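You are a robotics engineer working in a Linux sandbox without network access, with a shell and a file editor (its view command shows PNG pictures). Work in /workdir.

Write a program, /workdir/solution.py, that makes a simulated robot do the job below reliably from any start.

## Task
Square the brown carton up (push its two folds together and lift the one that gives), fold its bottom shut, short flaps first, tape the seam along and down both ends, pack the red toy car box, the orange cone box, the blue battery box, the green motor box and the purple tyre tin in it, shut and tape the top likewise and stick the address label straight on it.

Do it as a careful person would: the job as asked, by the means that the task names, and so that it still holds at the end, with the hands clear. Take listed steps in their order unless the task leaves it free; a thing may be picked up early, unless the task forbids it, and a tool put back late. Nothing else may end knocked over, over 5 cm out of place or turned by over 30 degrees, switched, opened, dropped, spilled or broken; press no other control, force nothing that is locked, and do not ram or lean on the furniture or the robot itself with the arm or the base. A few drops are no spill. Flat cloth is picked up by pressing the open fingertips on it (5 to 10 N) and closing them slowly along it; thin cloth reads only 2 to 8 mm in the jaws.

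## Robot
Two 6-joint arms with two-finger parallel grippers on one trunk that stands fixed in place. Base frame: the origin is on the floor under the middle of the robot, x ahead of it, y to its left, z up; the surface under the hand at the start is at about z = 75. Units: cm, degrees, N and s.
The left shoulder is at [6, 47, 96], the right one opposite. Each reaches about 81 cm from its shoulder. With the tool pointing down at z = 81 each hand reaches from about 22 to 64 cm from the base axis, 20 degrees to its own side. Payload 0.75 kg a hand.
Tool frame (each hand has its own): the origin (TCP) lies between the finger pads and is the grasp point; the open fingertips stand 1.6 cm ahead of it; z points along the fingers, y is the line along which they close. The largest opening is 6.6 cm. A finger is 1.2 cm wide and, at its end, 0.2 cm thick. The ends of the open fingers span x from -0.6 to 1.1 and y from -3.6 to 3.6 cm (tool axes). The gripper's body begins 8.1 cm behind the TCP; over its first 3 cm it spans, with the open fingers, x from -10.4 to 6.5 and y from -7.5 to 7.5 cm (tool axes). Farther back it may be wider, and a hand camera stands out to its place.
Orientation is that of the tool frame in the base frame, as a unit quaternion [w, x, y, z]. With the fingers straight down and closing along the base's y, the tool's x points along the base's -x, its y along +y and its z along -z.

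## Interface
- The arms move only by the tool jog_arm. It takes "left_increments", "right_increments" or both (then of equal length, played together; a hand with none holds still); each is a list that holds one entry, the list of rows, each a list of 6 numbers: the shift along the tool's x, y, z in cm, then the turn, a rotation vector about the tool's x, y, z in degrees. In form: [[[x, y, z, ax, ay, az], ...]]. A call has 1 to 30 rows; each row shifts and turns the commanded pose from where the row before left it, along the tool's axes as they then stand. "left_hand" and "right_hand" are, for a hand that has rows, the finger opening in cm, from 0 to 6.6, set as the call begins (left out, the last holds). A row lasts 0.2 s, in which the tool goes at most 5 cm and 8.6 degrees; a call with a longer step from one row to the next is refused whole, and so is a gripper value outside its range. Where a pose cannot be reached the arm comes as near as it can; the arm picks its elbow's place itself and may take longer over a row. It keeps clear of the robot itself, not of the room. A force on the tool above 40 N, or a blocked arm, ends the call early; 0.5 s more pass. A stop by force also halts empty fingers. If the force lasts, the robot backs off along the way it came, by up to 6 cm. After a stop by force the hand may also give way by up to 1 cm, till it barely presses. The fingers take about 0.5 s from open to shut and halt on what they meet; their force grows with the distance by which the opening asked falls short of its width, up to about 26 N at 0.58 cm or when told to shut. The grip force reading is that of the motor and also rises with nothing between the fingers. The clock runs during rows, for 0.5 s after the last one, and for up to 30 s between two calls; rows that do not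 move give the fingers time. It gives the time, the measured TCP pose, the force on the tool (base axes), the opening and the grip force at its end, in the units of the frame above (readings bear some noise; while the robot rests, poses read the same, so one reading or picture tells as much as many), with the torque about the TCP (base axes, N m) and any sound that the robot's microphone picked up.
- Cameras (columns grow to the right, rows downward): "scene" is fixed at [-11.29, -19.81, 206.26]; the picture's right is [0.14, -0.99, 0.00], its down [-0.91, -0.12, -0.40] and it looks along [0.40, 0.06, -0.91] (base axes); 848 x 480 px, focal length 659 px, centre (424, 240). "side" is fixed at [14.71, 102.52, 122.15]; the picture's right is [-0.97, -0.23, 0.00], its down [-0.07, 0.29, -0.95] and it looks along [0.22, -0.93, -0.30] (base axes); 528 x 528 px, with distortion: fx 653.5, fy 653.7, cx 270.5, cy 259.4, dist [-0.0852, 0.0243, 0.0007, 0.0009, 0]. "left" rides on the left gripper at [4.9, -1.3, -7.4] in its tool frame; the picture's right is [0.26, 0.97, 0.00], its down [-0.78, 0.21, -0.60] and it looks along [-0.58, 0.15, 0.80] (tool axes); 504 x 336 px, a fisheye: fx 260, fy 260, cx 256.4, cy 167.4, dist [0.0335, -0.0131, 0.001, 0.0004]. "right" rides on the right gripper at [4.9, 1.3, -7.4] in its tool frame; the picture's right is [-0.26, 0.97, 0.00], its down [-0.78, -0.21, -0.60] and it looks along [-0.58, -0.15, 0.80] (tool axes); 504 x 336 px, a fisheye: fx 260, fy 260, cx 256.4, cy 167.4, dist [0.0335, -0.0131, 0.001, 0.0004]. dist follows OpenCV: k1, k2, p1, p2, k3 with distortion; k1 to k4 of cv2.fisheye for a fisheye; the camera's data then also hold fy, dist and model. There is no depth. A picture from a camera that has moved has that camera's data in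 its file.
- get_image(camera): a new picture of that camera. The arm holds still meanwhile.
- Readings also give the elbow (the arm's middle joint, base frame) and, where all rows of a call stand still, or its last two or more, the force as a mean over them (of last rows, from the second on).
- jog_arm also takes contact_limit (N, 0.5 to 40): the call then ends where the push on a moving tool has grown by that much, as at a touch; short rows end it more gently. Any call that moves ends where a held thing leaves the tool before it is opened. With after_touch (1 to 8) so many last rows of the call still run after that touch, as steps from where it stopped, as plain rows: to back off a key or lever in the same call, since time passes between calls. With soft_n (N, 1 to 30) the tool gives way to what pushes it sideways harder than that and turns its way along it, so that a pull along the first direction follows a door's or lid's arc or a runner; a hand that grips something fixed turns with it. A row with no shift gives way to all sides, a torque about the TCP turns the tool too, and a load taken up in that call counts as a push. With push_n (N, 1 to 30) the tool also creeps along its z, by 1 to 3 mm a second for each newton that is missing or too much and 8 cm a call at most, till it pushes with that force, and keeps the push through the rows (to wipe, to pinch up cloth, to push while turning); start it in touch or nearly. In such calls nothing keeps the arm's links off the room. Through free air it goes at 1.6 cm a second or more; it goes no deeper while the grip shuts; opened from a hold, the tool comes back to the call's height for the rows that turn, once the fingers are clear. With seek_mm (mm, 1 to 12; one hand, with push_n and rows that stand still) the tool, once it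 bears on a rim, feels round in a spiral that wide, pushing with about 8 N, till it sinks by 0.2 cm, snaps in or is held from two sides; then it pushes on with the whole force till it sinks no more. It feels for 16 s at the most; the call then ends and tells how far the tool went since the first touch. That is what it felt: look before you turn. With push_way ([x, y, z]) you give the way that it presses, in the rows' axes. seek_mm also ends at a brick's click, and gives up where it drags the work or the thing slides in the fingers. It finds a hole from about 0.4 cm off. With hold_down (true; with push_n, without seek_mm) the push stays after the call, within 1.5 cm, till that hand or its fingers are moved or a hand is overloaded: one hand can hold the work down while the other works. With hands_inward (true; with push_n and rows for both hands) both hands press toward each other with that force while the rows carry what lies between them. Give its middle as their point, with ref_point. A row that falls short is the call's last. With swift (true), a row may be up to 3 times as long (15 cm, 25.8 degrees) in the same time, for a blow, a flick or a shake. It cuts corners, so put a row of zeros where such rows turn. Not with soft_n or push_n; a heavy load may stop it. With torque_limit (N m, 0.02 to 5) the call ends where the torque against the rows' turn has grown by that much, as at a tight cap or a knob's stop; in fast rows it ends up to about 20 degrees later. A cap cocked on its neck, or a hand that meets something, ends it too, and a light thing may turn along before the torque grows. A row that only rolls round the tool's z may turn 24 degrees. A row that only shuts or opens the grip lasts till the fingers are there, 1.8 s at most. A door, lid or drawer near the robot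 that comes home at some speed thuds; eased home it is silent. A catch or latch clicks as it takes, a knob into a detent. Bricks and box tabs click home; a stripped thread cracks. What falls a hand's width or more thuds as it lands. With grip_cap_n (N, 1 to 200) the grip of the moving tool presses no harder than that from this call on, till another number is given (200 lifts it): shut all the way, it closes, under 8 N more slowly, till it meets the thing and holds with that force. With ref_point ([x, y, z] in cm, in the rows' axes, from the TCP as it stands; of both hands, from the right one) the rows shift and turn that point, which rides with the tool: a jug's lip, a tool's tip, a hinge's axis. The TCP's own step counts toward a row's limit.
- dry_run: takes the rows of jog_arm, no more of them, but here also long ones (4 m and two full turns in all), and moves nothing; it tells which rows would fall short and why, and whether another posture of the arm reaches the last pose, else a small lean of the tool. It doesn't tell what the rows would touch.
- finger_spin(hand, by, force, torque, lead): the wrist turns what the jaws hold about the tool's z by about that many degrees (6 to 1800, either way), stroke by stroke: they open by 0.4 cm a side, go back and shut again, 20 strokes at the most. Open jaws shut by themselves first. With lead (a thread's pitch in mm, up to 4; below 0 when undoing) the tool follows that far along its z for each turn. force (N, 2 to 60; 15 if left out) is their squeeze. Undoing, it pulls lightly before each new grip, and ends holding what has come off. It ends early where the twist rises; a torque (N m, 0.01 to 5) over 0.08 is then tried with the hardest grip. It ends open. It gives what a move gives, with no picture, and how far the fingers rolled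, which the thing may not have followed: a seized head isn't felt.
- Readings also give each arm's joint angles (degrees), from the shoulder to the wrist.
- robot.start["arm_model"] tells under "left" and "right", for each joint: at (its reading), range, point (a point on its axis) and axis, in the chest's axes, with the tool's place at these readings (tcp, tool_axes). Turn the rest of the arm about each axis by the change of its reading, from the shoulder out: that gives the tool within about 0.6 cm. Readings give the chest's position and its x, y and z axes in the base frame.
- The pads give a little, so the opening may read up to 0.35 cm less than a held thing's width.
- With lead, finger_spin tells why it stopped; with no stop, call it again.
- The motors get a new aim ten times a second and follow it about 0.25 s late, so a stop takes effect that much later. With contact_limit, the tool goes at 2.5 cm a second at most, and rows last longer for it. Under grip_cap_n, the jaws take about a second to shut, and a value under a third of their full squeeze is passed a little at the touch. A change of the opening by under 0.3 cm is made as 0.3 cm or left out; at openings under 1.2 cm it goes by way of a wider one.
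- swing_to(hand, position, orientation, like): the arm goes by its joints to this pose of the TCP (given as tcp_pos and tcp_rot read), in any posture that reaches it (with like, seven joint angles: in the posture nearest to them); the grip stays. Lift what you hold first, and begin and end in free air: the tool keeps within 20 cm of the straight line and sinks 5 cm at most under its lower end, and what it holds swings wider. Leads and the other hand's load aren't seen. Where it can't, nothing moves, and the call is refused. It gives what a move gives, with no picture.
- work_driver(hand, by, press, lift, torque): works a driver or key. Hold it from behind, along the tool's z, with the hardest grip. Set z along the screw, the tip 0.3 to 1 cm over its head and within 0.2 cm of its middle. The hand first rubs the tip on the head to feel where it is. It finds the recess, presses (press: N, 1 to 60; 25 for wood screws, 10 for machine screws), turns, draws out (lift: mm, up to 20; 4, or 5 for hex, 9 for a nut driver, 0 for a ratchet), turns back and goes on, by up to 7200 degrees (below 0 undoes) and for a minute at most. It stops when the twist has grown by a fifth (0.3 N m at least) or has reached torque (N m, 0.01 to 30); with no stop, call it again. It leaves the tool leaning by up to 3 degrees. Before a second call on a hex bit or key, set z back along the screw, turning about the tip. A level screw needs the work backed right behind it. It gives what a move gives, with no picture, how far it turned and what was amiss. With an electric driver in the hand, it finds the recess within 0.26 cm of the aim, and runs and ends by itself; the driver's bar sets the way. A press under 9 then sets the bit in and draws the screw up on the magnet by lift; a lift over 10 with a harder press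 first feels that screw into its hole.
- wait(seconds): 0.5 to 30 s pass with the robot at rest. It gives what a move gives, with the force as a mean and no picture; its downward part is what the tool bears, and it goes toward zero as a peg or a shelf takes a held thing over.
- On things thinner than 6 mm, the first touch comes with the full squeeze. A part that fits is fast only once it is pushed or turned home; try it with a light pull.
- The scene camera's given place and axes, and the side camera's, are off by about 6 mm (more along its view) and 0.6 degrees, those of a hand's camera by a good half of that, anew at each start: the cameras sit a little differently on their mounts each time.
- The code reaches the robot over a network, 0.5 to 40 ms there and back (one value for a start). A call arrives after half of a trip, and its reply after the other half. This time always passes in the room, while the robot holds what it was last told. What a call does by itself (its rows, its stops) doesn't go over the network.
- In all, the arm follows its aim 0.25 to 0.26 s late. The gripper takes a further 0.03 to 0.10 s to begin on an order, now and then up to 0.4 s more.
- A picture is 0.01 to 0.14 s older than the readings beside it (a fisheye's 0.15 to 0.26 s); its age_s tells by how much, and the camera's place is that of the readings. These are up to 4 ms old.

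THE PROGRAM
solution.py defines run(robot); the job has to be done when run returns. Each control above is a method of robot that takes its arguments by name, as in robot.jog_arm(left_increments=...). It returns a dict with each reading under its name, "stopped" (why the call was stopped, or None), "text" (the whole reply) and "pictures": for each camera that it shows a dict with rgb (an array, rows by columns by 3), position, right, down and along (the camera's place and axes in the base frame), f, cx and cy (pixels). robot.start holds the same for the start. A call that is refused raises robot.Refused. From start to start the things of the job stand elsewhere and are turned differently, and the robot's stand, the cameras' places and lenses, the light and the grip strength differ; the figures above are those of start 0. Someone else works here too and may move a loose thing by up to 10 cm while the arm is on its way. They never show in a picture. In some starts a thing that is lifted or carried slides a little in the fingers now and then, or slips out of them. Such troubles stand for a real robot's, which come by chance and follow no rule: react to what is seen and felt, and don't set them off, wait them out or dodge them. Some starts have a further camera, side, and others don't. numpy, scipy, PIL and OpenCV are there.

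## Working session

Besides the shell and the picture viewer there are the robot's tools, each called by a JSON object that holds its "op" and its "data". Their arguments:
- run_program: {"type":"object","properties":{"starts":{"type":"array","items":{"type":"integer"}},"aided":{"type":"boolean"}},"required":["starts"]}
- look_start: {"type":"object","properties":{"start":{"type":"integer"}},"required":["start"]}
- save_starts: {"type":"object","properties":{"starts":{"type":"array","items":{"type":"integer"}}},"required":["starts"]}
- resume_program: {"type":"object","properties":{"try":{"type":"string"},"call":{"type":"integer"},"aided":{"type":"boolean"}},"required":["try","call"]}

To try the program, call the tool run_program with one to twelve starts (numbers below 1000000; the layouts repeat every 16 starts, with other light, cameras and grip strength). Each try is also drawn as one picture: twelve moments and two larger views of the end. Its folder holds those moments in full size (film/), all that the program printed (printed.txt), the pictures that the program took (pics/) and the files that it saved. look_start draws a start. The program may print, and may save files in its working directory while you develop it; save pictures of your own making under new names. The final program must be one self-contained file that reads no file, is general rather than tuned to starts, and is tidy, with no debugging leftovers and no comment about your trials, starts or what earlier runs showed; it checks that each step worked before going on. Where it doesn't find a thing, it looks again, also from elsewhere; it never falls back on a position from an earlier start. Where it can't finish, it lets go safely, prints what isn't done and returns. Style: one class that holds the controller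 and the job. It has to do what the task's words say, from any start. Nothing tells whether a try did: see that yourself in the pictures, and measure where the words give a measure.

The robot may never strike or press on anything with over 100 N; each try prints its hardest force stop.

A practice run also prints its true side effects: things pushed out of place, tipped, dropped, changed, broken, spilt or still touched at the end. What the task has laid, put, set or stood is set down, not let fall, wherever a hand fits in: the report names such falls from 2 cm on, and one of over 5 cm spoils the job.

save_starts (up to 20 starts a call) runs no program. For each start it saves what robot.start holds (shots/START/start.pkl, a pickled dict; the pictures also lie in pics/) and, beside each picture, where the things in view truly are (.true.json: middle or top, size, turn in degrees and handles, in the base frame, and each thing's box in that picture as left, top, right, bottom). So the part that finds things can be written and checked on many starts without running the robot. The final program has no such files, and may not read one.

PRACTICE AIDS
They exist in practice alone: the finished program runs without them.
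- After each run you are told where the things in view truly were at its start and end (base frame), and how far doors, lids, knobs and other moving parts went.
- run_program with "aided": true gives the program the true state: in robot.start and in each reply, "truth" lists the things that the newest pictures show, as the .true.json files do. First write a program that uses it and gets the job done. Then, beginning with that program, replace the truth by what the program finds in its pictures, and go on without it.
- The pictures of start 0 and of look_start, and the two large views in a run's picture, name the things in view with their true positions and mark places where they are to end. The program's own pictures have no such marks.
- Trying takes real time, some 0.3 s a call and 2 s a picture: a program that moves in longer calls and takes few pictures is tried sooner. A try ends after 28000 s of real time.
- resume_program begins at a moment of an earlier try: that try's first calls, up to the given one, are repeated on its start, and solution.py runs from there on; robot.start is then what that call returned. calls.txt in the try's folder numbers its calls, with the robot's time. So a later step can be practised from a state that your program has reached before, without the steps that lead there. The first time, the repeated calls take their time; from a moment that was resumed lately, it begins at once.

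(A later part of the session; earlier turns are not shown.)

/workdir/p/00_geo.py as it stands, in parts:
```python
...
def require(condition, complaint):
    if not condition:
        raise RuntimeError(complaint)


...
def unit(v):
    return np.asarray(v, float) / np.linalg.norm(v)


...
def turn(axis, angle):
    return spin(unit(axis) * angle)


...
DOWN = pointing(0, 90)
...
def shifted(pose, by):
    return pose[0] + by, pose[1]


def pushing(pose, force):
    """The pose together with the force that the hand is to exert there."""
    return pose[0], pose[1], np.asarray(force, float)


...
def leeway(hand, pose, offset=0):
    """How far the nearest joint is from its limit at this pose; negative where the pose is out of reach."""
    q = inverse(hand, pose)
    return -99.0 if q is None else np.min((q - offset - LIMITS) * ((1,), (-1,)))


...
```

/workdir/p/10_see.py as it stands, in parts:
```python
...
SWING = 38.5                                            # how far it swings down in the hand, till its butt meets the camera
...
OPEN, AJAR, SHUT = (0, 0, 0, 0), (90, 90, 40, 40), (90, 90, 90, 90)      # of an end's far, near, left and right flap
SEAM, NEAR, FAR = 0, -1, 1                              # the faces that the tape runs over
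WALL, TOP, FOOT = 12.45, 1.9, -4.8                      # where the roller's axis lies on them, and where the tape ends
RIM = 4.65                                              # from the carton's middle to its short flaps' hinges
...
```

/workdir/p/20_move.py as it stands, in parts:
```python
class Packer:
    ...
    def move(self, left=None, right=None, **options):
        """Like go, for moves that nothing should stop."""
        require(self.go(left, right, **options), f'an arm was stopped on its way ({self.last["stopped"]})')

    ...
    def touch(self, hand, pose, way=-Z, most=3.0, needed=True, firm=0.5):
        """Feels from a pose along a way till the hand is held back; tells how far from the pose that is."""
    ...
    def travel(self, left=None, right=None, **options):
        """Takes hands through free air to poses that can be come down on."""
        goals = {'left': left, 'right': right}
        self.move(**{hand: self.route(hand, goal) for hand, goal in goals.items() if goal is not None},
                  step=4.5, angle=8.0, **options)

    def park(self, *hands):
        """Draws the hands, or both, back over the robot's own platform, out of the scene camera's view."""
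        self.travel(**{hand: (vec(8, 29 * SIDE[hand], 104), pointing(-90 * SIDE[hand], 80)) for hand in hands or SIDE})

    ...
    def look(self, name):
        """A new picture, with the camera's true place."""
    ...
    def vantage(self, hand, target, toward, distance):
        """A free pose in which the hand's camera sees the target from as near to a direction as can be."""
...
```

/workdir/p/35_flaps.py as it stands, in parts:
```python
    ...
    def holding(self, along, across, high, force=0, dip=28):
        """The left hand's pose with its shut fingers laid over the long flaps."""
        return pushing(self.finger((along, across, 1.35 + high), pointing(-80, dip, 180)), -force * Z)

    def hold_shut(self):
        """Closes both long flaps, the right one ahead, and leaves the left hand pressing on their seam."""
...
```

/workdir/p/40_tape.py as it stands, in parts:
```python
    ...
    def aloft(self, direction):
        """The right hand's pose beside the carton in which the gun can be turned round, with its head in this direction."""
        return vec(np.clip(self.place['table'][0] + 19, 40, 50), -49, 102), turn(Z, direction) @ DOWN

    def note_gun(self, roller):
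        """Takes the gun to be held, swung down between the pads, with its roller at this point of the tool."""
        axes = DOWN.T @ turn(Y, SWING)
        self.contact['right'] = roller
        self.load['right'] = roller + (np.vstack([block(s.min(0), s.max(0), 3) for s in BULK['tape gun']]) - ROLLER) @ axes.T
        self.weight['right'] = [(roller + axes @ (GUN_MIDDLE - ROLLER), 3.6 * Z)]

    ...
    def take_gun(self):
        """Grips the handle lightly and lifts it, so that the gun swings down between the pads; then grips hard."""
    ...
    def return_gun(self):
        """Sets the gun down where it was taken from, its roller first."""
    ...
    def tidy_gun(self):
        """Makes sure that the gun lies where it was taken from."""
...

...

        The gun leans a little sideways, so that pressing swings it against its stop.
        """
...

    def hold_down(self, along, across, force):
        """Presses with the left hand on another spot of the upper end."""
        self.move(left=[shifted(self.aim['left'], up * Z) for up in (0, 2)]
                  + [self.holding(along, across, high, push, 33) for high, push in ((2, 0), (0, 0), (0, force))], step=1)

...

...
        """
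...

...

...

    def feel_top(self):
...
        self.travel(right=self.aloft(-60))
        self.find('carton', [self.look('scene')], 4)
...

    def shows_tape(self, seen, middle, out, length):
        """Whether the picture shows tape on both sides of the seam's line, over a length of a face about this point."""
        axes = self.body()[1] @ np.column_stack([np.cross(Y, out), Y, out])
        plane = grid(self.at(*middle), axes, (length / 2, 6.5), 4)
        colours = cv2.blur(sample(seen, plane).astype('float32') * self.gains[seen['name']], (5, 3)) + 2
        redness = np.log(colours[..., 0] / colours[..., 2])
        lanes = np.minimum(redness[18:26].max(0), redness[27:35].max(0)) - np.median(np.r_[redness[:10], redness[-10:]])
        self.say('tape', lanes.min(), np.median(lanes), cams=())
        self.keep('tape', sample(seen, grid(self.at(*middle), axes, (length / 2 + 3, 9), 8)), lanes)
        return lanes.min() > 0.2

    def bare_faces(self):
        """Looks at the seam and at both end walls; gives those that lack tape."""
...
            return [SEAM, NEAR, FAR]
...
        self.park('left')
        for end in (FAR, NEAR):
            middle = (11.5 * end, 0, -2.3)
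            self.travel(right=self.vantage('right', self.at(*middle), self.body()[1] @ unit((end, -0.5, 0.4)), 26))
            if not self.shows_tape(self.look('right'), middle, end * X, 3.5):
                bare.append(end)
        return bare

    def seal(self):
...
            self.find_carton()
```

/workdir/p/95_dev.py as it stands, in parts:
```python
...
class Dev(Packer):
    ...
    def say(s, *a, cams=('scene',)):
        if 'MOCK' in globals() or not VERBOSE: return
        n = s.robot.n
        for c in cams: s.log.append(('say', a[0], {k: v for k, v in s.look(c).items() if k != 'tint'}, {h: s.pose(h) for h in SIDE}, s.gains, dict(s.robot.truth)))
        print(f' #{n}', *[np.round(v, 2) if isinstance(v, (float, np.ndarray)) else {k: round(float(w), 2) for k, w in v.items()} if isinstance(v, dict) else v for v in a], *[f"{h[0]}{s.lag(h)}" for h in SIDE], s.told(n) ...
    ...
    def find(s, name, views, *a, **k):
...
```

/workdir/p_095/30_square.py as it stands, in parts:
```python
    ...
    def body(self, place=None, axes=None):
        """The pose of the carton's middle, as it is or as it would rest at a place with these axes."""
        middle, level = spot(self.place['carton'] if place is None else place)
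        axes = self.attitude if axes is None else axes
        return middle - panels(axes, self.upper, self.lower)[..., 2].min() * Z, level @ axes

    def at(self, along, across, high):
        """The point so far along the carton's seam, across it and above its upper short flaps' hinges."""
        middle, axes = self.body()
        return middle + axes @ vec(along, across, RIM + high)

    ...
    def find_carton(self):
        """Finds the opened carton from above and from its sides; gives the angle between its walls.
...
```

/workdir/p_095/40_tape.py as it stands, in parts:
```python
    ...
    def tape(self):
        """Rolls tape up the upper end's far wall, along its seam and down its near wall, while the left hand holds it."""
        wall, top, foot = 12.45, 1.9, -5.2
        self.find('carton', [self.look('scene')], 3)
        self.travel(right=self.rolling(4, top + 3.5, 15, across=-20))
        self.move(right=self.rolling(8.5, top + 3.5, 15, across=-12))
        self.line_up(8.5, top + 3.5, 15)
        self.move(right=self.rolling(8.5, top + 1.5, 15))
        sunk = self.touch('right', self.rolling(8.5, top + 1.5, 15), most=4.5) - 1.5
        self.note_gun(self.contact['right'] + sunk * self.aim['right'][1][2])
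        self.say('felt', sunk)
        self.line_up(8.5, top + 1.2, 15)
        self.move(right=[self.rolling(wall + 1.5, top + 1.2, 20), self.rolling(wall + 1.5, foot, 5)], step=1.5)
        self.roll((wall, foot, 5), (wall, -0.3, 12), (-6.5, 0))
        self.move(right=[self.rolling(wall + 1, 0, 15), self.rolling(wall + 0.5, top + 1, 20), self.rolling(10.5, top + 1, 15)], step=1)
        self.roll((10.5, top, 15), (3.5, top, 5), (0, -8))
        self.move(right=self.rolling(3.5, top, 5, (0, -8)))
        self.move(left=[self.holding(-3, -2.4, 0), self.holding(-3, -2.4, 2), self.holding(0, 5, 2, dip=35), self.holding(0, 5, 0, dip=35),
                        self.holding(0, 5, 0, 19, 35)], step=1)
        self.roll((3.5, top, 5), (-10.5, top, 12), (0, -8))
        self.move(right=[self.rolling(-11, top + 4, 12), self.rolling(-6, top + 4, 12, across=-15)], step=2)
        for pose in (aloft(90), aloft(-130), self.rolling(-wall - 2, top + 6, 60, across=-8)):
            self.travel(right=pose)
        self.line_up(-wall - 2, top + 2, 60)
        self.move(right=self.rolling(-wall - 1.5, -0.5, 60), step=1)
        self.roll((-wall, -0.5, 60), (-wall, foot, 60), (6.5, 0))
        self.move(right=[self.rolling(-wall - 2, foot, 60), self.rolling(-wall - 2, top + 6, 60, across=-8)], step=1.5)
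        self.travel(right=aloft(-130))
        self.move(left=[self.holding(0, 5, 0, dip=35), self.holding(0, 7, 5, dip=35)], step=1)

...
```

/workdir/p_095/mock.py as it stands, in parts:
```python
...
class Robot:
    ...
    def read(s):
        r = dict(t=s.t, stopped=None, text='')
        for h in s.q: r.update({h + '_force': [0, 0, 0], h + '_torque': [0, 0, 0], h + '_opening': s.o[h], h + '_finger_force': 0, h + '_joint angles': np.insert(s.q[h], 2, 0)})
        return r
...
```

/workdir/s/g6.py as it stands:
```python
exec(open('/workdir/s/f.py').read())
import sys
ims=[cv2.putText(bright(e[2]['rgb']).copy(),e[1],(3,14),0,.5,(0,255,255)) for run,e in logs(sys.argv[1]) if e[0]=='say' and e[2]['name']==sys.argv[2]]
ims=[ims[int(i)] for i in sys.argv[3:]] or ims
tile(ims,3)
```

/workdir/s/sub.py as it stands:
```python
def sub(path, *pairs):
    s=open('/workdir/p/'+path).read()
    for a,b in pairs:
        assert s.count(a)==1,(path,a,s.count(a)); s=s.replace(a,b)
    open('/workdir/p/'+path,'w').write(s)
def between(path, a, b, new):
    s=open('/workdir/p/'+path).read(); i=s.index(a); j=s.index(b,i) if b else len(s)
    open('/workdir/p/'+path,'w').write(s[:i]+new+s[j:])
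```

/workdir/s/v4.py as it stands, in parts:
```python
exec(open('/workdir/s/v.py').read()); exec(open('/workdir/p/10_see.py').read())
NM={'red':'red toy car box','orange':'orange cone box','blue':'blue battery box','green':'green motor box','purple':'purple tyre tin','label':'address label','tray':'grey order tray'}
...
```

{"op": "resume_program", "data": {"try": "095_start8", "call": 148, "aided": true}}

```text
start 8: the program crashed; ended at 417 s after 77 calls; force stops 0; side effects: parcel back bottom is still touched; parcel gun is still touched; parcel front bottom is still touched; picture: runs/101_start8/film.png
truly, at the start (base frame, cm): brown carton middle [37.6, -4.0, 75.2], turned -58.0 degrees; red toy car box middle [27.7, 29.3, 77.2], turned -90.0 degrees; brown carton inside top [33.8, -6.3, 82.8], turned -58.0 degrees; orange cone box middle [35.1, 29.7, 77.0], turned -90.0 degrees; blue battery box middle [42.0, 26.5, 77.2], turned -90.0 degrees; green motor box middle [36.1, 18.5, 76.9], turned -90.0 degrees; purple tyre tin middle [28.1, 18.1, 77.2], turned -90.0 degrees; address label middle [56.8, 17.8, 82.5], turned -97.0 degrees; brown carton left wall middle [35.7, -1.0, 75.8], turned to 2.0 degrees (shut 90.0, open 0.0); brown carton left bottom flap middle [28.5, -5.4, 75.8], turned to 0.0 degrees (shut 90.0, open 0.0); brown carton front bottom flap middle [30.0, -8.6, 75.2], turned to 0.0 degrees (shut 90.0, open 0.0); brown carton left top flap middle [43.0, 3.5, 75.8], turned to 0.0 degrees (shut 90.0, open 0.0); brown carton front top flap middle [45.1, 0.7, 75.2], turned to 0.0 degrees (shut 90.0, open 0.0); grey order tray middle [34.5, 24.5, 75.6], turned -90.0 degrees; brown carton back wall middle [45.4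, -16.7, 76.1], turned to 178.0 degrees (shut 90.0, open 0.0); brown carton back bottom flap middle [37.9, -21.4, 76.1], turned to 0.0 degrees (shut 90.0, open 0.0)
truly, at the end (base frame, cm): brown carton middle [39.8, -3.6, 87.6], turned 165.0 degrees; red toy car box middle [27.7, 29.3, 77.2], turned -90.0 degrees; brown carton inside top [37.8, -11.0, 92.1], turned 165.0 degrees; orange cone box middle [35.1, 29.7, 77.0], turned -90.0 degrees; green motor box middle [36.1, 18.5, 76.9], turned -90.0 degrees; purple tyre tin middle [28.1, 18.1, 77.2], turned -90.0 degrees; address label middle [56.8, 17.8, 82.5], turned -97.0 degrees; brown carton right bottom flap middle [30.5, -9.2, 92.3], turned to 90.0 degrees (shut 90.0, open 0.0); brown carton back bottom flap middle [36.5, -14.7, 92.7], turned to 90.3 degrees (shut 90.0, open 0.0); brown carton front bottom flap middle [38.8, -7.3, 92.9], turned to 87.7 degrees (shut 90.0, open 0.0); red tape gun middle [10.2, -14.2, 99.6], turned -20.0 degrees; brown carton right wall middle [26.8, -8.2, 87.6], turned to 88.7 degrees (shut 90.0, open 0.0); brown carton back wall middle [35.5, -18.4, 87.6], turned to 91.3 degrees (shut 90.0, open 0.0); brown carton left bottom flap middle [44.8, -12.8, 92.3], turned to 90.0 degrees (shut 90.0, open 0.0); brown carton left wall middle [48.5, -13.9, 87.6], turned to 88.7 degrees (shut 90.0, open 0.0); brown carton right top flap middle [26.8, -8.1, 79.1], turned to -0.0 degrees (shut 90.0, open 0.0)
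truly, parts that move: brown carton left wall turns from 90 (shut) to 0 (open) degrees: 2 at the start, 2 to 89.1 on the way, 88.7 at the end; brown carton left bottom flap turns from 90 (shut) to 0 (open) degrees: 0 at the start, 0 to 90 on the way, 90 at the end; brown carton front bottom flap turns from 90 (shut) to 0 (open) degrees: 0 at the start, 0 to 87.9 on the way, 87.7 at the end; brown carton left top flap turns from 90 (shut) to 0 (open) degrees: 0 at the start, 0 to 0 on the way, 0 at the end; brown carton front top flap turns from 90 (shut) to 0 (open) degrees: 0 at the start, 0 to 0.8 on the way, 0.8 at the end; brown carton back wall turns from 90 (shut) to 0 (open) degrees: 178 at the start, 90.9 to 178 on the way, 91.3 at the end; brown carton back bottom flap turns from 90 (shut) to 0 (open) degrees: 0 at the start, 0 to 90.3 on the way, 90.3 at the end; brown carton back top flap turns from 90 (shut) to 0 (open) degrees: 1.6 at the start, 0.9 to 1.6 on the way, 0.9 at the end
 -0.1] ty 0.26 0.25 f -3.5 -5.4 op 2.2 roller[-14.6  -0.1  -3.1] lean [58.1  2.1] swing 37.1 off[ 0.2 -1.6 -0.4]
       [ 0  0  0  0  0  0  0  0  0  0  0  0  0  0 -1]
  over -0.5 lag [ 0.   0.1 -0.1] ty 0.28 0.19 f -5.5 -5.1 op 2.2 roller[-14.1  -0.1  -3. ] lean [58.3  2.3] swing 37.0 off[ 0.3 -1.6 -0.5]
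       [0 0 0 0 0 0 0 0 0 0 0 0 0 0 0]
  over 0 lag [0.1 0.1 0.2] ty 0.29 0.24 f -5.6 -4.8 op 2.2 roller[-13.4  -0.   -2.8] lean [58.9  2.3] swing 37.0 off[ 0.3 -1.6 -0.4]
       [0 0 0 0 0 0 0 0 0 0 0 0 0 0 0]
  over 0.5 lag [-0.   0.1  0.1] ty 0.29 0.33 f -5.8 -6.4 op 2.2 roller[-13.3  -0.3  -3. ] lean [58.4  1.7] swing 36.4 off[ 0.2 -1.7 -0.6]
       [0 0 0 0 0 0 0 0 0 0 0 0 0 0 0]
  over 1 lag [-0.4  0.3 -0.1] ty 0.24 0.45 f -5.3 -6.6 op 2.23 roller[-13.   -0.4  -3.2] lean [57.7  1. ] swing 35.5 off[ 0.  -1.7 -0.8]
       [ 0  0  0  0  0  0  0  0  0  0  0  0  0  0 -1]
  over 1.5 lag [-0.5  0.3 -0.3] ty 0.24 0.61 f -4.5 -9.0 op 2.23 roller[-13.   -1.4  -3.5] lean [56.4 -1.7] swing 32.5 off[-0.4 -2.  -1.8]
       [1 2 4 7 7 6 3 1 0 0 0 0 0 0 0]
  over 2 lag [-0.9  0.3 -0.2] ty 0.21 0.61 f -5.8 -8.1 op 2.25 roller[-13.   -1.3  -3.5] lean [55.8 -1.6] swing 32.6 off[-0.4 -2.  -1.8]
       [0 1 3 6 7 6 3 1 1 0 0 0 0 0 0]
  over 2.5 lag [-0.8  0.4 -0.4] ty 0.25 0.68 f -4.4 -8.7 op 2.35 roller[-13.1  -1.9  -4.6] lean [52.1 -3.5] swing 30.8 off[-0.5 -3.2 -2.4]
       [1 2 4 6 7 6 3 1 1 0 0 0 0 0 0]
  over 3 lag [-0.7  0.3 -0.3] ty 0.26 0.68 f -5.4 -8.8 op 2.4 roller[-13.2  -1.8  -5.6] lean [49.1 -2.4] swing 31.5 off[-0.4 -4.5 -2.4]
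       [1 2 3 6 6 5 3 1 1 0 0 0 0 0 0]
  over 3.5 lag [-0.9  0.4 -0.3] ty 0.21 0.75 f -5.1 -9.6 op 2.42 roller[-13.2  -2.   -5.8] lean [47.5 -3.2] swing 30.5 off[-0.5 -4.8 -2.6]
       [ 0  2  3  5  6  5  3  1  0  0  0  0  0  0 -1]
Traceback (most recent call last):
  File "solution.py", line 1783, in run
    pickle.dump({k: v for k, v in d.__dict__.items() if k not in ('robot', 'log', 'last')}, open(f'state_{d.robot.n}.pkl', 'wb')); print(f'== {d.index} {what} #{d.robot.n} t={d.last["t"]:.0f}')
    ~~~~~~~~~~~^^^^^^^^^^^^^^^^^^^^^^^^^^^^^^^^^^^^^^^^^^^^^^^^^^^^^^^^^^^^^^^^^^^^^^^^^^^^^^^^^^^^^^^^^^^^^^^^^^^^^^^^^^^^^^^^^^
_pickle.PicklingError: Can't pickle <class '<run_path>.Dev'>: import of module '<run_path>' failed
```

```bash
cd /workdir && s/l 101_start8 1 40 220; python s/g6.py 101_start8 right
```

```text
from 095_start8/state_148.pkl
 over -1 lag [0. 0.1 -0.1] ty 0.26 0.25 f -3.5 -5.4 op 2.2 roller[-14.6 -0.1 -3.1] lean [58.1 2.1] swing 37.1 off[0.2 -1.6 -0.4]
 [0 0 0 0 0 0 0 0 0 0 0 0 0 0 -1]
 over -0.5 lag [0. 0.1 -0.1] ty 0.28 0.19 f -5.5 -5.1 op 2.2 roller[-14.1 -0.1 -3.] lean [58.3 2.3] swing 37.0 off[0.3 -1.6 -0.5]
 [0 0 0 0 0 0 0 0 0 0 0 0 0 0 0]
 over 0 lag [0.1 0.1 0.2] ty 0.29 0.24 f -5.6 -4.8 op 2.2 roller[-13.4 0 -2.8] lean [58.9 2.3] swing 37.0 off[0.3 -1.6 -0.4]
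 [0 0 0 0 0 0 0 0 0 0 0 0 0 0 0]
 over 0.5 lag [0 0.1 0.1] ty 0.29 0.33 f -5.8 -6.4 op 2.2 roller[-13.3 -0.3 -3.] lean [58.4 1.7] swing 36.4 off[0.2 -1.7 -0.6]
 [0 0 0 0 0 0 0 0 0 0 0 0 0 0 0]
 over 1 lag [-0.4 0.3 -0.1] ty 0.24 0.45 f -5.3 -6.6 op 2.23 roller[-13. -0.4 -3.2] lean [57.7 1.] swing 35.5 off[0. -1.7 -0.8]
 [0 0 0 0 0 0 0 0 0 0 0 0 0 0 -1]
 over 1.5 lag [-0.5 0.3 -0.3] ty 0.24 0.61 f -4.5 -9.0 op 2.23 roller[-13. -1.4 -3.5] lean [56.4 -1.7] swing 32.5 off[-0.4 -2. -1.8]
 [1 2 4 7 7 6 3 1 0 0 0 0 0 0 0]
 over 2 lag [-0.9 0.3 -0.2] ty 0.21 0.61 f -5.8 -8.1 op 2.25 roller[-13. -1.3 -3.5] lean [55.8 -1.6] swing 32.6 off[-0.4 -2. -1.8]
 [0 1 3 6 7 6 3 1 1 0 0 0 0 0 0]
 over 2.5 lag [-0.8 0.4 -0.4] ty 0.25 0.68 f -4.4 -8.7 op 2.35 roller[-13.1 -1.9 -4.6] lean [52.1 -3.5] swing 30.8 off[-0.5 -3.2 -2.4]
 [1 2 4 6 7 6 3 1 1 0 0 0 0 0 0]
 over 3 lag [-0.7 0.3 -0.3] ty 0.26 0.68 f -5.4 -8.8 op 2.4 roller[-13.2 -1.8 -5.6] lean [49.1 -2.4] swing 31.5 off[-0.4 -4.5 -2.4]
 [1 2 3 6 6 5 3 1 1 0 0 0 0 0 0]
 over 3.5 lag [-0.9 0.4 -0.3] ty 0.21 0.75 f -5.1 -9.6 op 2.42 roller[-13.2 -2. -5.8] lean [47.5 -3.2] swing 30.5 off[-0.5 -4.8 -2.6]
 [0 2 3 5 6 5 3 1 0 0 0 0 0 0 -1]
```

View /workdir/v/a.png

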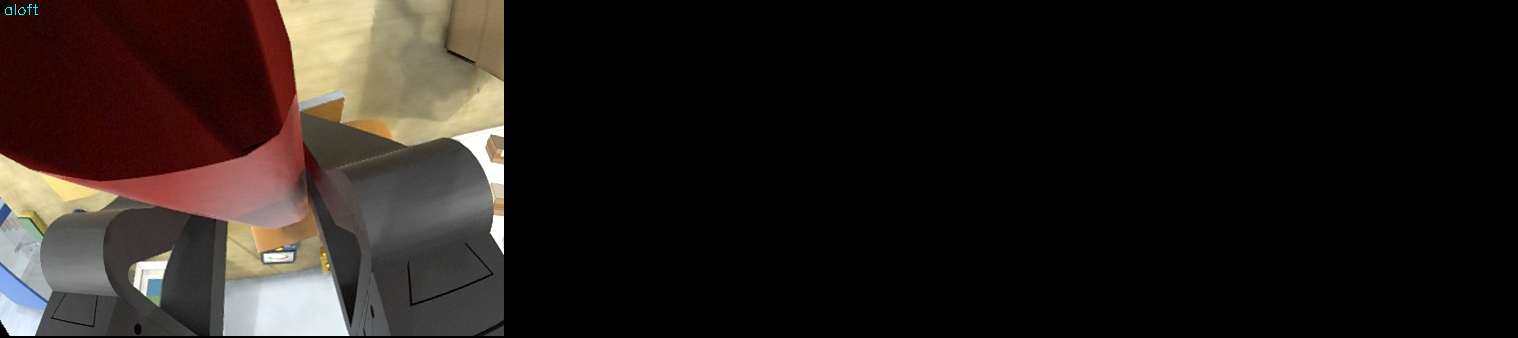

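```bash
cd /workdir && cat > /tmp/e.py <<'E'
exec(open('s/sub.py').read())
between('40_tape.py', "    def rolling(self", "    def shows_tape", '''    def rolling(self, along, high, lean, force=0, across=0.0):
        """The right hand's pose with the roller over the seam's line, pressing down with a force.

        The gun leans a little sideways, so that pressing swings it against its stop.
        """
        axes = self.body()[1] @ turn(Y, -lean) @ np.column_stack([-Z, X, -Y]) @ turn(Y, 3.5 - SWING) @ DOWN
        return pushing((self.at(along, across, high) - axes @ self.contact['right'], axes), -force * Z)

    def hold_down(self, along, across, force):
        """Presses with the left hand on another spot of the upper end."""
        self.move(left=[shifted(self.aim['left'], up * Z) for up in (0, 2)]
                  + [self.holding(along, across, high, push, 33) for high, push in ((2, 0), (0, 0), (0, force))], step=1)

    def roll_wall(self, end, lean, depth, last):
        """Feels for an end wall and reaches so much deeper, which the gun takes up by turning in the jaws.

        Then rolls down the wall, and up again to the last height.
        """
        def on_wall(high, deeper, turned=0.0):
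            return self.rolling(end * (WALL - deeper), high, lean - end * turned, across=0.4)

        self.move(right=[on_wall(TOP + 1.5, -2.8), on_wall(-2, -2.8)], step=1.5)
        felt = self.touch('right', on_wall(-2, -2.5), -end * self.body()[1][:, 0], 5.5, needed=False) - 2.5
        self.say('wall', felt, self.last['right_torque'][1])
        for high in (-2, FOOT, last):
            self.move(right=on_wall(high, felt + depth, 2 * depth), step=0.5, touching=['right'])
            self.say('rolled', self.last['right_torque'][1])
        self.move(right=[on_wall(last, -2), on_wall(max(last, TOP + 2.5), -2)], step=1)

    def roll_top(self, start, end):
        """Rolls along the seam between two places, and lifts the gun off."""
        self.move(right=[self.rolling(start, TOP + 1.2, 10), self.rolling(start, TOP, 10)], step=1.5, touching=['right'])
        self.move(right=[self.rolling(along, TOP, 10, 6.5) for along in (start, end)], step=0.6)
        self.say('top', self.last['right_force'][2])
        self.move(right=self.rolling(end, TOP + 2, 10), step=0.7)

    def feel_top(self):
        """Brings the gun over the carton, and learns how far down the roller is by touching the top with it."""
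        self.travel(right=self.aloft(-60))
        self.find('carton', [self.look('scene')], 4)
        self.travel(right=self.rolling(4, TOP + 3.5, 10, across=-20))
        self.move(right=[self.rolling(6, TOP + 3.5, 10, across=across) for across in (-12, 0)] + [self.rolling(6, TOP + 1.5, 10)])
        sunk = self.touch('right', self.rolling(6, TOP + 1.5, 10), most=4.5) - 1.5
        self.note_gun(self.contact['right'] + sunk * self.aim['right'][1][2])
        self.say('felt', sunk)

    def tape_near_wall(self, extra):
        """Turns the gun round, and rolls tape on the near wall."""
        self.travel(right=self.aloft(130))
        self.find('carton', [self.look('scene')], 4)
        aside = self.rolling(-WALL - 2.5, TOP + 4, 60, across=-8)
        self.travel(right=aside)
        self.roll_wall(NEAR, 60, 1.4 + extra, 3.2 + extra)
        self.move(right=aside)
        self.travel(right=self.aloft(130))

    def tape_seam(self):
        """Rolls tape over the seam's far part; when that holds the flaps, the left hand moves aside for the rest."""
        self.roll_top(4.5, 12.4)
        self.hold_down(0, 5, 15)
        self.roll_top(7, -12)
        self.move(right=[self.rolling(along, TOP + 2, 10, across=-2) for along in (-10, 8)], step=2)
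        self.hold_down(-1, 0, 21)

    def tape_far_wall(self):
        """Rolls tape on the far wall, with the gun as upright as the arm's reach allows."""
        lean = max((0, 4, 8, 12, 16), key=lambda lean: min(leeway('right', self.rolling(WALL + 2.8, -2, lean)), 12))
        self.move(right=self.rolling(8, TOP + 2, 10), step=1.5)
        self.roll_wall(FAR, lean, 6, 0.3)
        self.move(right=self.rolling(4, TOP + 2.5, 15, across=-20), step=2)

    def tape(self, faces, extra):
        """Tapes these faces while the left hand holds the carton; the far wall, which strains the grip most, comes last."""
        if SEAM in faces:
            self.hold_shut()
        else:
            self.travel(left=self.holding(-1, 0, 3, dip=33), left_hand=0)
            self.hold_down(-1, 0, 21)
        self.take_gun()
        if NEAR in faces:
            self.tape_near_wall(extra)
        if faces != [NEAR]:
            self.feel_top()
        if SEAM in faces:
            self.tape_seam()
        if FAR in faces:
            self.tape_far_wall()
        self.move(left=[self.holding(-1, 0, 0, dip=33), self.holding(-1, 4, 5, dip=33)], step=1)
        self.return_gun()

''')
between('40_tape.py', "    def bare_faces(self", None, '''    def bare_faces(self):
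        """Looks at the seam and at both end walls; gives those that lack tape."""
        if self.upper != SHUT:
            return [SEAM, NEAR, FAR]
        bare = [] if self.shows_tape(self.look('scene'), (0, 0, 0.7), Z, 19) else [SEAM]
        self.park('left')
        for end in (FAR, NEAR):
            middle = (11.5 * end, 0, -2.3)
            self.travel(right=self.vantage('right', self.at(*middle), self.body()[1] @ unit((end, -0.5, 0.4)), 26))
            if not self.shows_tape(self.look('right'), middle, end * X, 3.5):
                bare.append(end)
        return bare

    def seal(self):
        """Tapes the upper end shut, and goes over what is still bare with a firmer hand."""
        for extra in (0, 1.5, 3, None):
            if not (faces := self.bare_faces()):
                return self.tidy_gun()
            require(extra is not None, 'some of the tape is missing')
            self.tape(faces, extra)
            self.find_carton()
''')
sub('10_see.py', ("12.45, 1.9, -5.2 ", "12.45, 1.9, -4.8 "))
E
python /tmp/e.py; p/b; python p/mock.py 0 3 8 12 2>&1 | grep -i "ing its bottom\|taping\|error\|fail\|cannot"
```

```text
3 FAIL taping its bottom 125 the right hand cannot reach [ 58. -14. 115.]
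12 FAIL taping its bottom 125 the right hand cannot reach [ 59. -14. 115.]
4 ing its bottom lim=((13.1,r,2,1344),8) arms=((0.1,1342),0) room=((-1.6,r,1211,tabl),3) speed=((-17.7,r,1386),8)
12 taping its top lim=((12.8,l,1,1169),0) arms=((0.6,1342),8) room=((-0.2,r,1219,top),8) speed=((-10.8,r,1426),8)
```

```bash
cd /workdir; wc -l p/*.py; cat p/b; cat p/40_tape.py
```

```text
   225 p/00_geo.py
   250 p/10_see.py
   217 p/20_move.py
   110 p/25_cal.py
   162 p/30_square.py
    97 p/33_carry.py
   111 p/35_flaps.py
   266 p/40_tape.py
   113 p/45_pack.py
    81 p/50_label.py
    59 p/90_run.py
    85 p/95_dev.py
    53 p/mock.py
    37 p/mockpatch.py
  1866 total
#!/bin/bash
# b [STEP] : build the dev solution
cd /workdir; cat p/[0-9][0-9]_*.py > solution.py; echo "VERBOSE = ${V:-1}" >> solution.py
[ -n "$1" ] && echo "STEP = $1" >> solution.py
python -m pyflakes solution.py 2>/dev/null | grep -v "STEP"; true

    # ------------------------------------------------------------ the tape gun

    def on_gun(self, place, angle=0):
        """The right hand's pose on the handle of the gun at this place, with the gun tipped up on its roller."""
        pivot = vec(11.6, GUN_GRASP[1], 0)
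        return within(place, pivot + turn(Y, angle) @ (GUN_GRASP - pivot)), turn(Z, place[2]) @ DOWN

    def aloft(self, direction):
        """The right hand's pose beside the carton in which the gun can be turned round, with its head in this direction."""
        return vec(np.clip(self.place['table'][0] + 19, 40, 50), -49, 102), turn(Z, direction) @ DOWN

    def note_gun(self, roller):
        """Takes the gun to be held, swung down between the pads, with its roller at this point of the tool."""
        axes = DOWN.T @ turn(Y, SWING)
        self.contact['right'] = roller
        self.load['right'] = roller + (np.vstack([block(s.min(0), s.max(0), 3) for s in BULK['tape gun']]) - ROLLER) @ axes.T
        self.weight['right'] = [(roller + axes @ (GUN_MIDDLE - ROLLER), 3.6 * Z)]

    def find_gun(self):
        self.travel(right=self.viewpoint('right', spot(self.place['tape gun'])[0] - 8 * X, pointing(45, 70), 30), right_hand=5)
        require(self.find('tape gun', [self.look('scene'), self.look('right')]), 'the tape gun does not lie where it should')
        return self.place['tape gun']

    def take_gun(self):
        """Grips the handle lightly and lifts it, so that the gun swings down between the pads; then grips hard."""
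        self.gun_astray, place = True, self.find_gun()
        if self.gun_home is None:
            self.gun_home = place
        self.travel(right=shifted(self.on_gun(place), 5 * Z))
        self.move(right=self.on_gun(place), step=1.5)
        self.grip('right', 0, rows=7, touching=['right'], grip_cap_n=9)
        require(1.7 < self.opening('right') < 2.9, 'the handle is not between the fingers')
        del self.place['tape gun']
        self.held['right'] = 'tape gun', self.return_gun
        self.move(right=[pushing(self.on_gun(place, angle), 2 * Z) for angle in range(5, 41, 5)], step=1)
        self.grip('right', 0, touching=['right'], grip_cap_n=200)
        self.note_gun(DOWN.T @ turn(Y, SWING) @ (ROLLER - GUN_GRASP))
        self.move(right=shifted(self.on_gun(place, SWING), 5 * Z), step=1)
        self.say('lifted', self.opening('right'))
        self.travel(right=self.aloft(0))

    def return_gun(self):
        """Sets the gun down where it was taken from, its roller first."""
        self.travel(right=self.aloft(0))
        self.move(right=shifted(self.on_gun(self.gun_home, SWING), 6 * Z))
        self.move(right=self.on_gun(self.gun_home, SWING), step=1)
        self.weight['right'], self.load['right'], self.contact['right'] = [], np.zeros((0, 3)), TIP
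        self.move(right=[self.on_gun(self.gun_home, angle) for angle in np.linspace(SWING, 0, 8)], step=1, touching=['right'])
        self.say('laid')
        self.grip('right', 5)
        del self.held['right']
        self.place['tape gun'] = self.gun_home
        self.move(right=shifted(self.on_gun(self.gun_home), 8 * Z), step=2)

    def gun_view(self, name):
        """A picture in which neither the other things of the job count, nor what is grey or was amber all along."""
        seen = self.look(name)
        others = [within(self.place[thing], np.vstack(self.looks[thing][1])) for thing in self.place.keys() & LOOKS.keys() - {'tape gun'}]
        seen['clear'] *= unhidden(seen, others) * (seen['tint'][1] > 0.17) * (self.no_amber if name == 'scene' else True)
        return seen

    def sight_fallen_gun(self):
        """The gun's place, pitch and roll, wherever and whichever way it lies."""
        self.park()
        views = [self.gun_view('scene')]
        for target in ((30, -50), (35, -20), (40, -72), (58, -45), None):
            if (rough := lie_of_gun(views, vec(42, -40, 0), (28, 45))) is not None:
                break
            require(target, 'the tape gun is not to be seen')
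            self.travel(right=self.vantage('right', vec(*target, TABLE), Z, 42), right_hand=6.6)
            views = [self.gun_view('right')]
        self.place['tape gun'] = rough[:3]
        for toward in ((-0.5, -0.5, 1), (0.5, 0.2, 1)):
            self.travel(right=self.vantage('right', gun_solids(rough)[1].mean(0), unit(toward), 38), right_hand=6.6)
            views.append(self.gun_view('right'))
        at = lie_of_gun(views, rough, 10)
        self.say('fallen', rough, at, self.gun_lies(), cams=())
        self.keep('fallen', rough if at is None else at, [{k: v for k, v in p.items() if k != 'tint'} for p in views], self.gains, dict(self.robot.truth))
        require(at is not None, 'the tape gun does not show clearly')
        return np.r_[at[:2], wrapped(at[2:])]

    def hang_and_lay(self, at):
        """Lifts the gun by its butt till it hangs, and lays it down on its plate."""
        def arc(foot, direction, angles, lean, roll):
            return [(foot + turn(Z, direction) @ turn(Y, angle) @ vec(-28.2, 0, 3.2), pointing(direction, 90 - lean * angle, roll))
                    for angle in angles]

        def ease(plan):
            return min(15, *(leeway('right', pose) for pose in plan[0] + plan[1]))

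        middle, axes = gun_pose(at)
        foot = middle + axes @ vec(-16.6, -3, 2.9) - turn(Z, at[2]) @ turn(Y, at[3]) @ vec(-28.2, 0, 2.9)
        rise, fall, place = max(((arc(foot, at[2], np.linspace(at[3], 90, 10), lean, roll + 180 * (axes[2, 2] < 0)),
                                  arc(within(place, (11.6, -3, 0)), place[2], range(90, -1, -10), 0.45, roll), place)
                                 for roll in (0, 180) for lean in (0, 0.45)
                                 for place in self.gun_home + np.outer((0, 30, -30), Z)), key=ease)
        self.travel(right=shifted(rise[0], 9 * Z), right_hand=5.5)
        self.move(right=rise[0], step=1.5)
        self.grip('right', 0, rows=7, touching=['right'], grip_cap_n=14)
        self.say('butt', self.opening('right'))
        require(1.7 < self.opening('right') < 3.6, 'the handle is not between the fingers')
        self.move(right=[pushing(pose, 3 * Z) for pose in rise + [shifted(rise[-1], 3 * Z)]], step=1.5)
        self.say('hanging', self.opening('right'))
        require(self.opening('right') > 1.7, 'the tape gun has slipped')
        turning = self.route('right', shifted(fall[0], 3 * Z))
        line = np.linspace(self.aim['right'][0], turning[-1][0], len(turning))
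        self.move(right=[pushing((point, pose[1]), 3 * Z) for point, pose in zip(line, turning)], step=2)
        self.say('turned', self.opening('right'))
        self.move(right=fall, step=1.5, touching=['right'])
        self.grip('right', 5)
        self.move(right=shifted(fall[-1], 8 * Z), step=2)
        self.place['tape gun'] = place

    def right_gun(self):
        """Sees to it that the gun, which may have fallen, lies on its plate with its handle toward the robot."""
        for _ in range(4):
            at = self.sight_fallen_gun()
            self.place['tape gun'] = at[:3]
            middle, axes = gun_pose(at)
            if abs(axes[2, 1]) > 0.7:       # on its edge: a stroke up the roll's side tips it over
                stroke = [tip_at(middle + side * axes[:, 2] + up * Z, DOWN) for side, up in ((9, 9), (7.5, -1.5), (0, 5.5), (0, 10))]
                self.travel(right=stroke[0], right_hand=0)
                self.move(right=stroke, step=1)
            elif axes[2, 2] < 0.97 or abs(at[2]) > 60:
                self.hang_and_lay(at)
            else:
                return
        raise RuntimeError('the tape gun does not lie flat')

    def tidy_gun(self):
        """Makes sure that the gun lies where it was taken from."""
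        def at_home():
            place = self.find_gun()
            return apart(place, self.gun_home) < 3 and abs(place[2] - self.gun_home[2]) < 15

        if not at_home():
            self.take_gun()
            self.return_gun()
            require(at_home(), 'the tape gun is not back in its place')
        self.gun_astray = False

    # ------------------------------------------------------------ taping

    def rolling(self, along, high, lean, force=0, across=0.0):
        """The right hand's pose with the roller over the seam's line, pressing down with a force.

        The gun leans a little sideways, so that pressing swings it against its stop.
        """
        axes = self.body()[1] @ turn(Y, -lean) @ np.column_stack([-Z, X, -Y]) @ turn(Y, 3.5 - SWING) @ DOWN
        return pushing((self.at(along, across, high) - axes @ self.contact['right'], axes), -force * Z)

    def hold_down(self, along, across, force):
        """Presses with the left hand on another spot of the upper end."""
        self.move(left=[shifted(self.aim['left'], up * Z) for up in (0, 2)]
                  + [self.holding(along, across, high, push, 33) for high, push in ((2, 0), (0, 0), (0, force))], step=1)

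    def roll_wall(self, end, lean, depth, last):
        """Feels for an end wall and reaches so much deeper, which the gun takes up by turning in the jaws.

        Then rolls down the wall, and up again to the last height.
        """
        def on_wall(high, deeper, turned=0.0):
            return self.rolling(end * (WALL - deeper), high, lean - end * turned, across=0.4)

        self.move(right=[on_wall(TOP + 1.5, -2.8), on_wall(-2, -2.8)], step=1.5)
        felt = self.touch('right', on_wall(-2, -2.5), -end * self.body()[1][:, 0], 5.5, needed=False) - 2.5
        self.say('wall', felt, self.last['right_torque'][1])
        for high in (-2, FOOT, last):
            self.move(right=on_wall(high, felt + depth, 2 * depth), step=0.5, touching=['right'])
            self.say('rolled', self.last['right_torque'][1])
        self.move(right=[on_wall(last, -2), on_wall(max(last, TOP + 2.5), -2)], step=1)

    def roll_top(self, start, end):
        """Rolls along the seam between two places, and lifts the gun off."""
        self.move(right=[self.rolling(start, TOP + 1.2, 10), self.rolling(start, TOP, 10)], step=1.5, touching=['right'])
        self.move(right=[self.rolling(along, TOP, 10, 6.5) for along in (start, end)], step=0.6)
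        self.say('top', self.last['right_force'][2])
        self.move(right=self.rolling(end, TOP + 2, 10), step=0.7)

    def feel_top(self):
        """Brings the gun over the carton, and learns how far down the roller is by touching the top with it."""
        self.travel(right=self.aloft(-60))
        self.find('carton', [self.look('scene')], 4)
        self.travel(right=self.rolling(4, TOP + 3.5, 10, across=-20))
        self.move(right=[self.rolling(6, TOP + 3.5, 10, across=across) for across in (-12, 0)] + [self.rolling(6, TOP + 1.5, 10)])
        sunk = self.touch('right', self.rolling(6, TOP + 1.5, 10), most=4.5) - 1.5
        self.note_gun(self.contact['right'] + sunk * self.aim['right'][1][2])
        self.say('felt', sunk)

    def tape_near_wall(self, extra):
        """Turns the gun round, and rolls tape on the near wall."""
        self.travel(right=self.aloft(130))
        self.find('carton', [self.look('scene')], 4)
        aside = self.rolling(-WALL - 2.5, TOP + 4, 60, across=-8)
        self.travel(right=aside)
        self.roll_wall(NEAR, 60, 1.4 + extra, 3.2 + extra)
        self.move(right=aside)
        self.travel(right=self.aloft(130))

    def tape_seam(self):
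        """Rolls tape over the seam's far part; when that holds the flaps, the left hand moves aside for the rest."""
        self.roll_top(4.5, 12.4)
        self.hold_down(0, 5, 15)
        self.roll_top(7, -12)
        self.move(right=[self.rolling(along, TOP + 2, 10, across=-2) for along in (-10, 8)], step=2)
        self.hold_down(-1, 0, 21)

    def tape_far_wall(self):
        """Rolls tape on the far wall, with the gun as upright as the arm's reach allows."""
        lean = max((0, 4, 8, 12, 16), key=lambda lean: min(leeway('right', self.rolling(WALL + 2.8, -2, lean)), 12))
        self.move(right=self.rolling(8, TOP + 2, 10), step=1.5)
        self.roll_wall(FAR, lean, 6, 0.3)
        self.move(right=self.rolling(4, TOP + 2.5, 15, across=-20), step=2)

    def tape(self, faces, extra):
        """Tapes these faces while the left hand holds the carton; the far wall, which strains the grip most, comes last."""
        if SEAM in faces:
            self.hold_shut()
        else:
            self.travel(left=self.holding(-1, 0, 3, dip=33), left_hand=0)
            self.hold_down(-1, 0, 21)
        self.take_gun()
        if NEAR in faces:
            self.tape_near_wall(extra)
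        if faces != [NEAR]:
            self.feel_top()
        if SEAM in faces:
            self.tape_seam()
        if FAR in faces:
            self.tape_far_wall()
        self.move(left=[self.holding(-1, 0, 0, dip=33), self.holding(-1, 4, 5, dip=33)], step=1)
        self.return_gun()

    def shows_tape(self, seen, middle, out, length):
        """Whether the picture shows tape on both sides of the seam's line, over a length of a face about this point."""
        axes = self.body()[1] @ np.column_stack([np.cross(Y, out), Y, out])
        plane = grid(self.at(*middle), axes, (length / 2, 6.5), 4)
        colours = cv2.blur(sample(seen, plane).astype('float32') * self.gains[seen['name']], (5, 3)) + 2
        redness = np.log(colours[..., 0] / colours[..., 2])
        lanes = np.minimum(redness[18:26].max(0), redness[27:35].max(0)) - np.median(np.r_[redness[:10], redness[-10:]])
        self.say('tape', lanes.min(), np.median(lanes), cams=())
        self.keep('tape', sample(seen, grid(self.at(*middle), axes, (length / 2 + 3, 9), 8)), lanes)
        return lanes.min() > 0.2

    def bare_faces(self):
        """Looks at the seam and at both end walls; gives those that lack tape."""
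        if self.upper != SHUT:
            return [SEAM, NEAR, FAR]
        bare = [] if self.shows_tape(self.look('scene'), (0, 0, 0.7), Z, 19) else [SEAM]
        self.park('left')
        for end in (FAR, NEAR):
            middle = (11.5 * end, 0, -2.3)
            self.travel(right=self.vantage('right', self.at(*middle), self.body()[1] @ unit((end, -0.5, 0.4)), 26))
            if not self.shows_tape(self.look('right'), middle, end * X, 3.5):
                bare.append(end)
        return bare

    def seal(self):
        """Tapes the upper end shut, and goes over what is still bare with a firmer hand."""
        for extra in (0, 1.5, 3, None):
            if not (faces := self.bare_faces()):
                return self.tidy_gun()
            require(extra is not None, 'some of the tape is missing')
            self.tape(faces, extra)
            self.find_carton()
```

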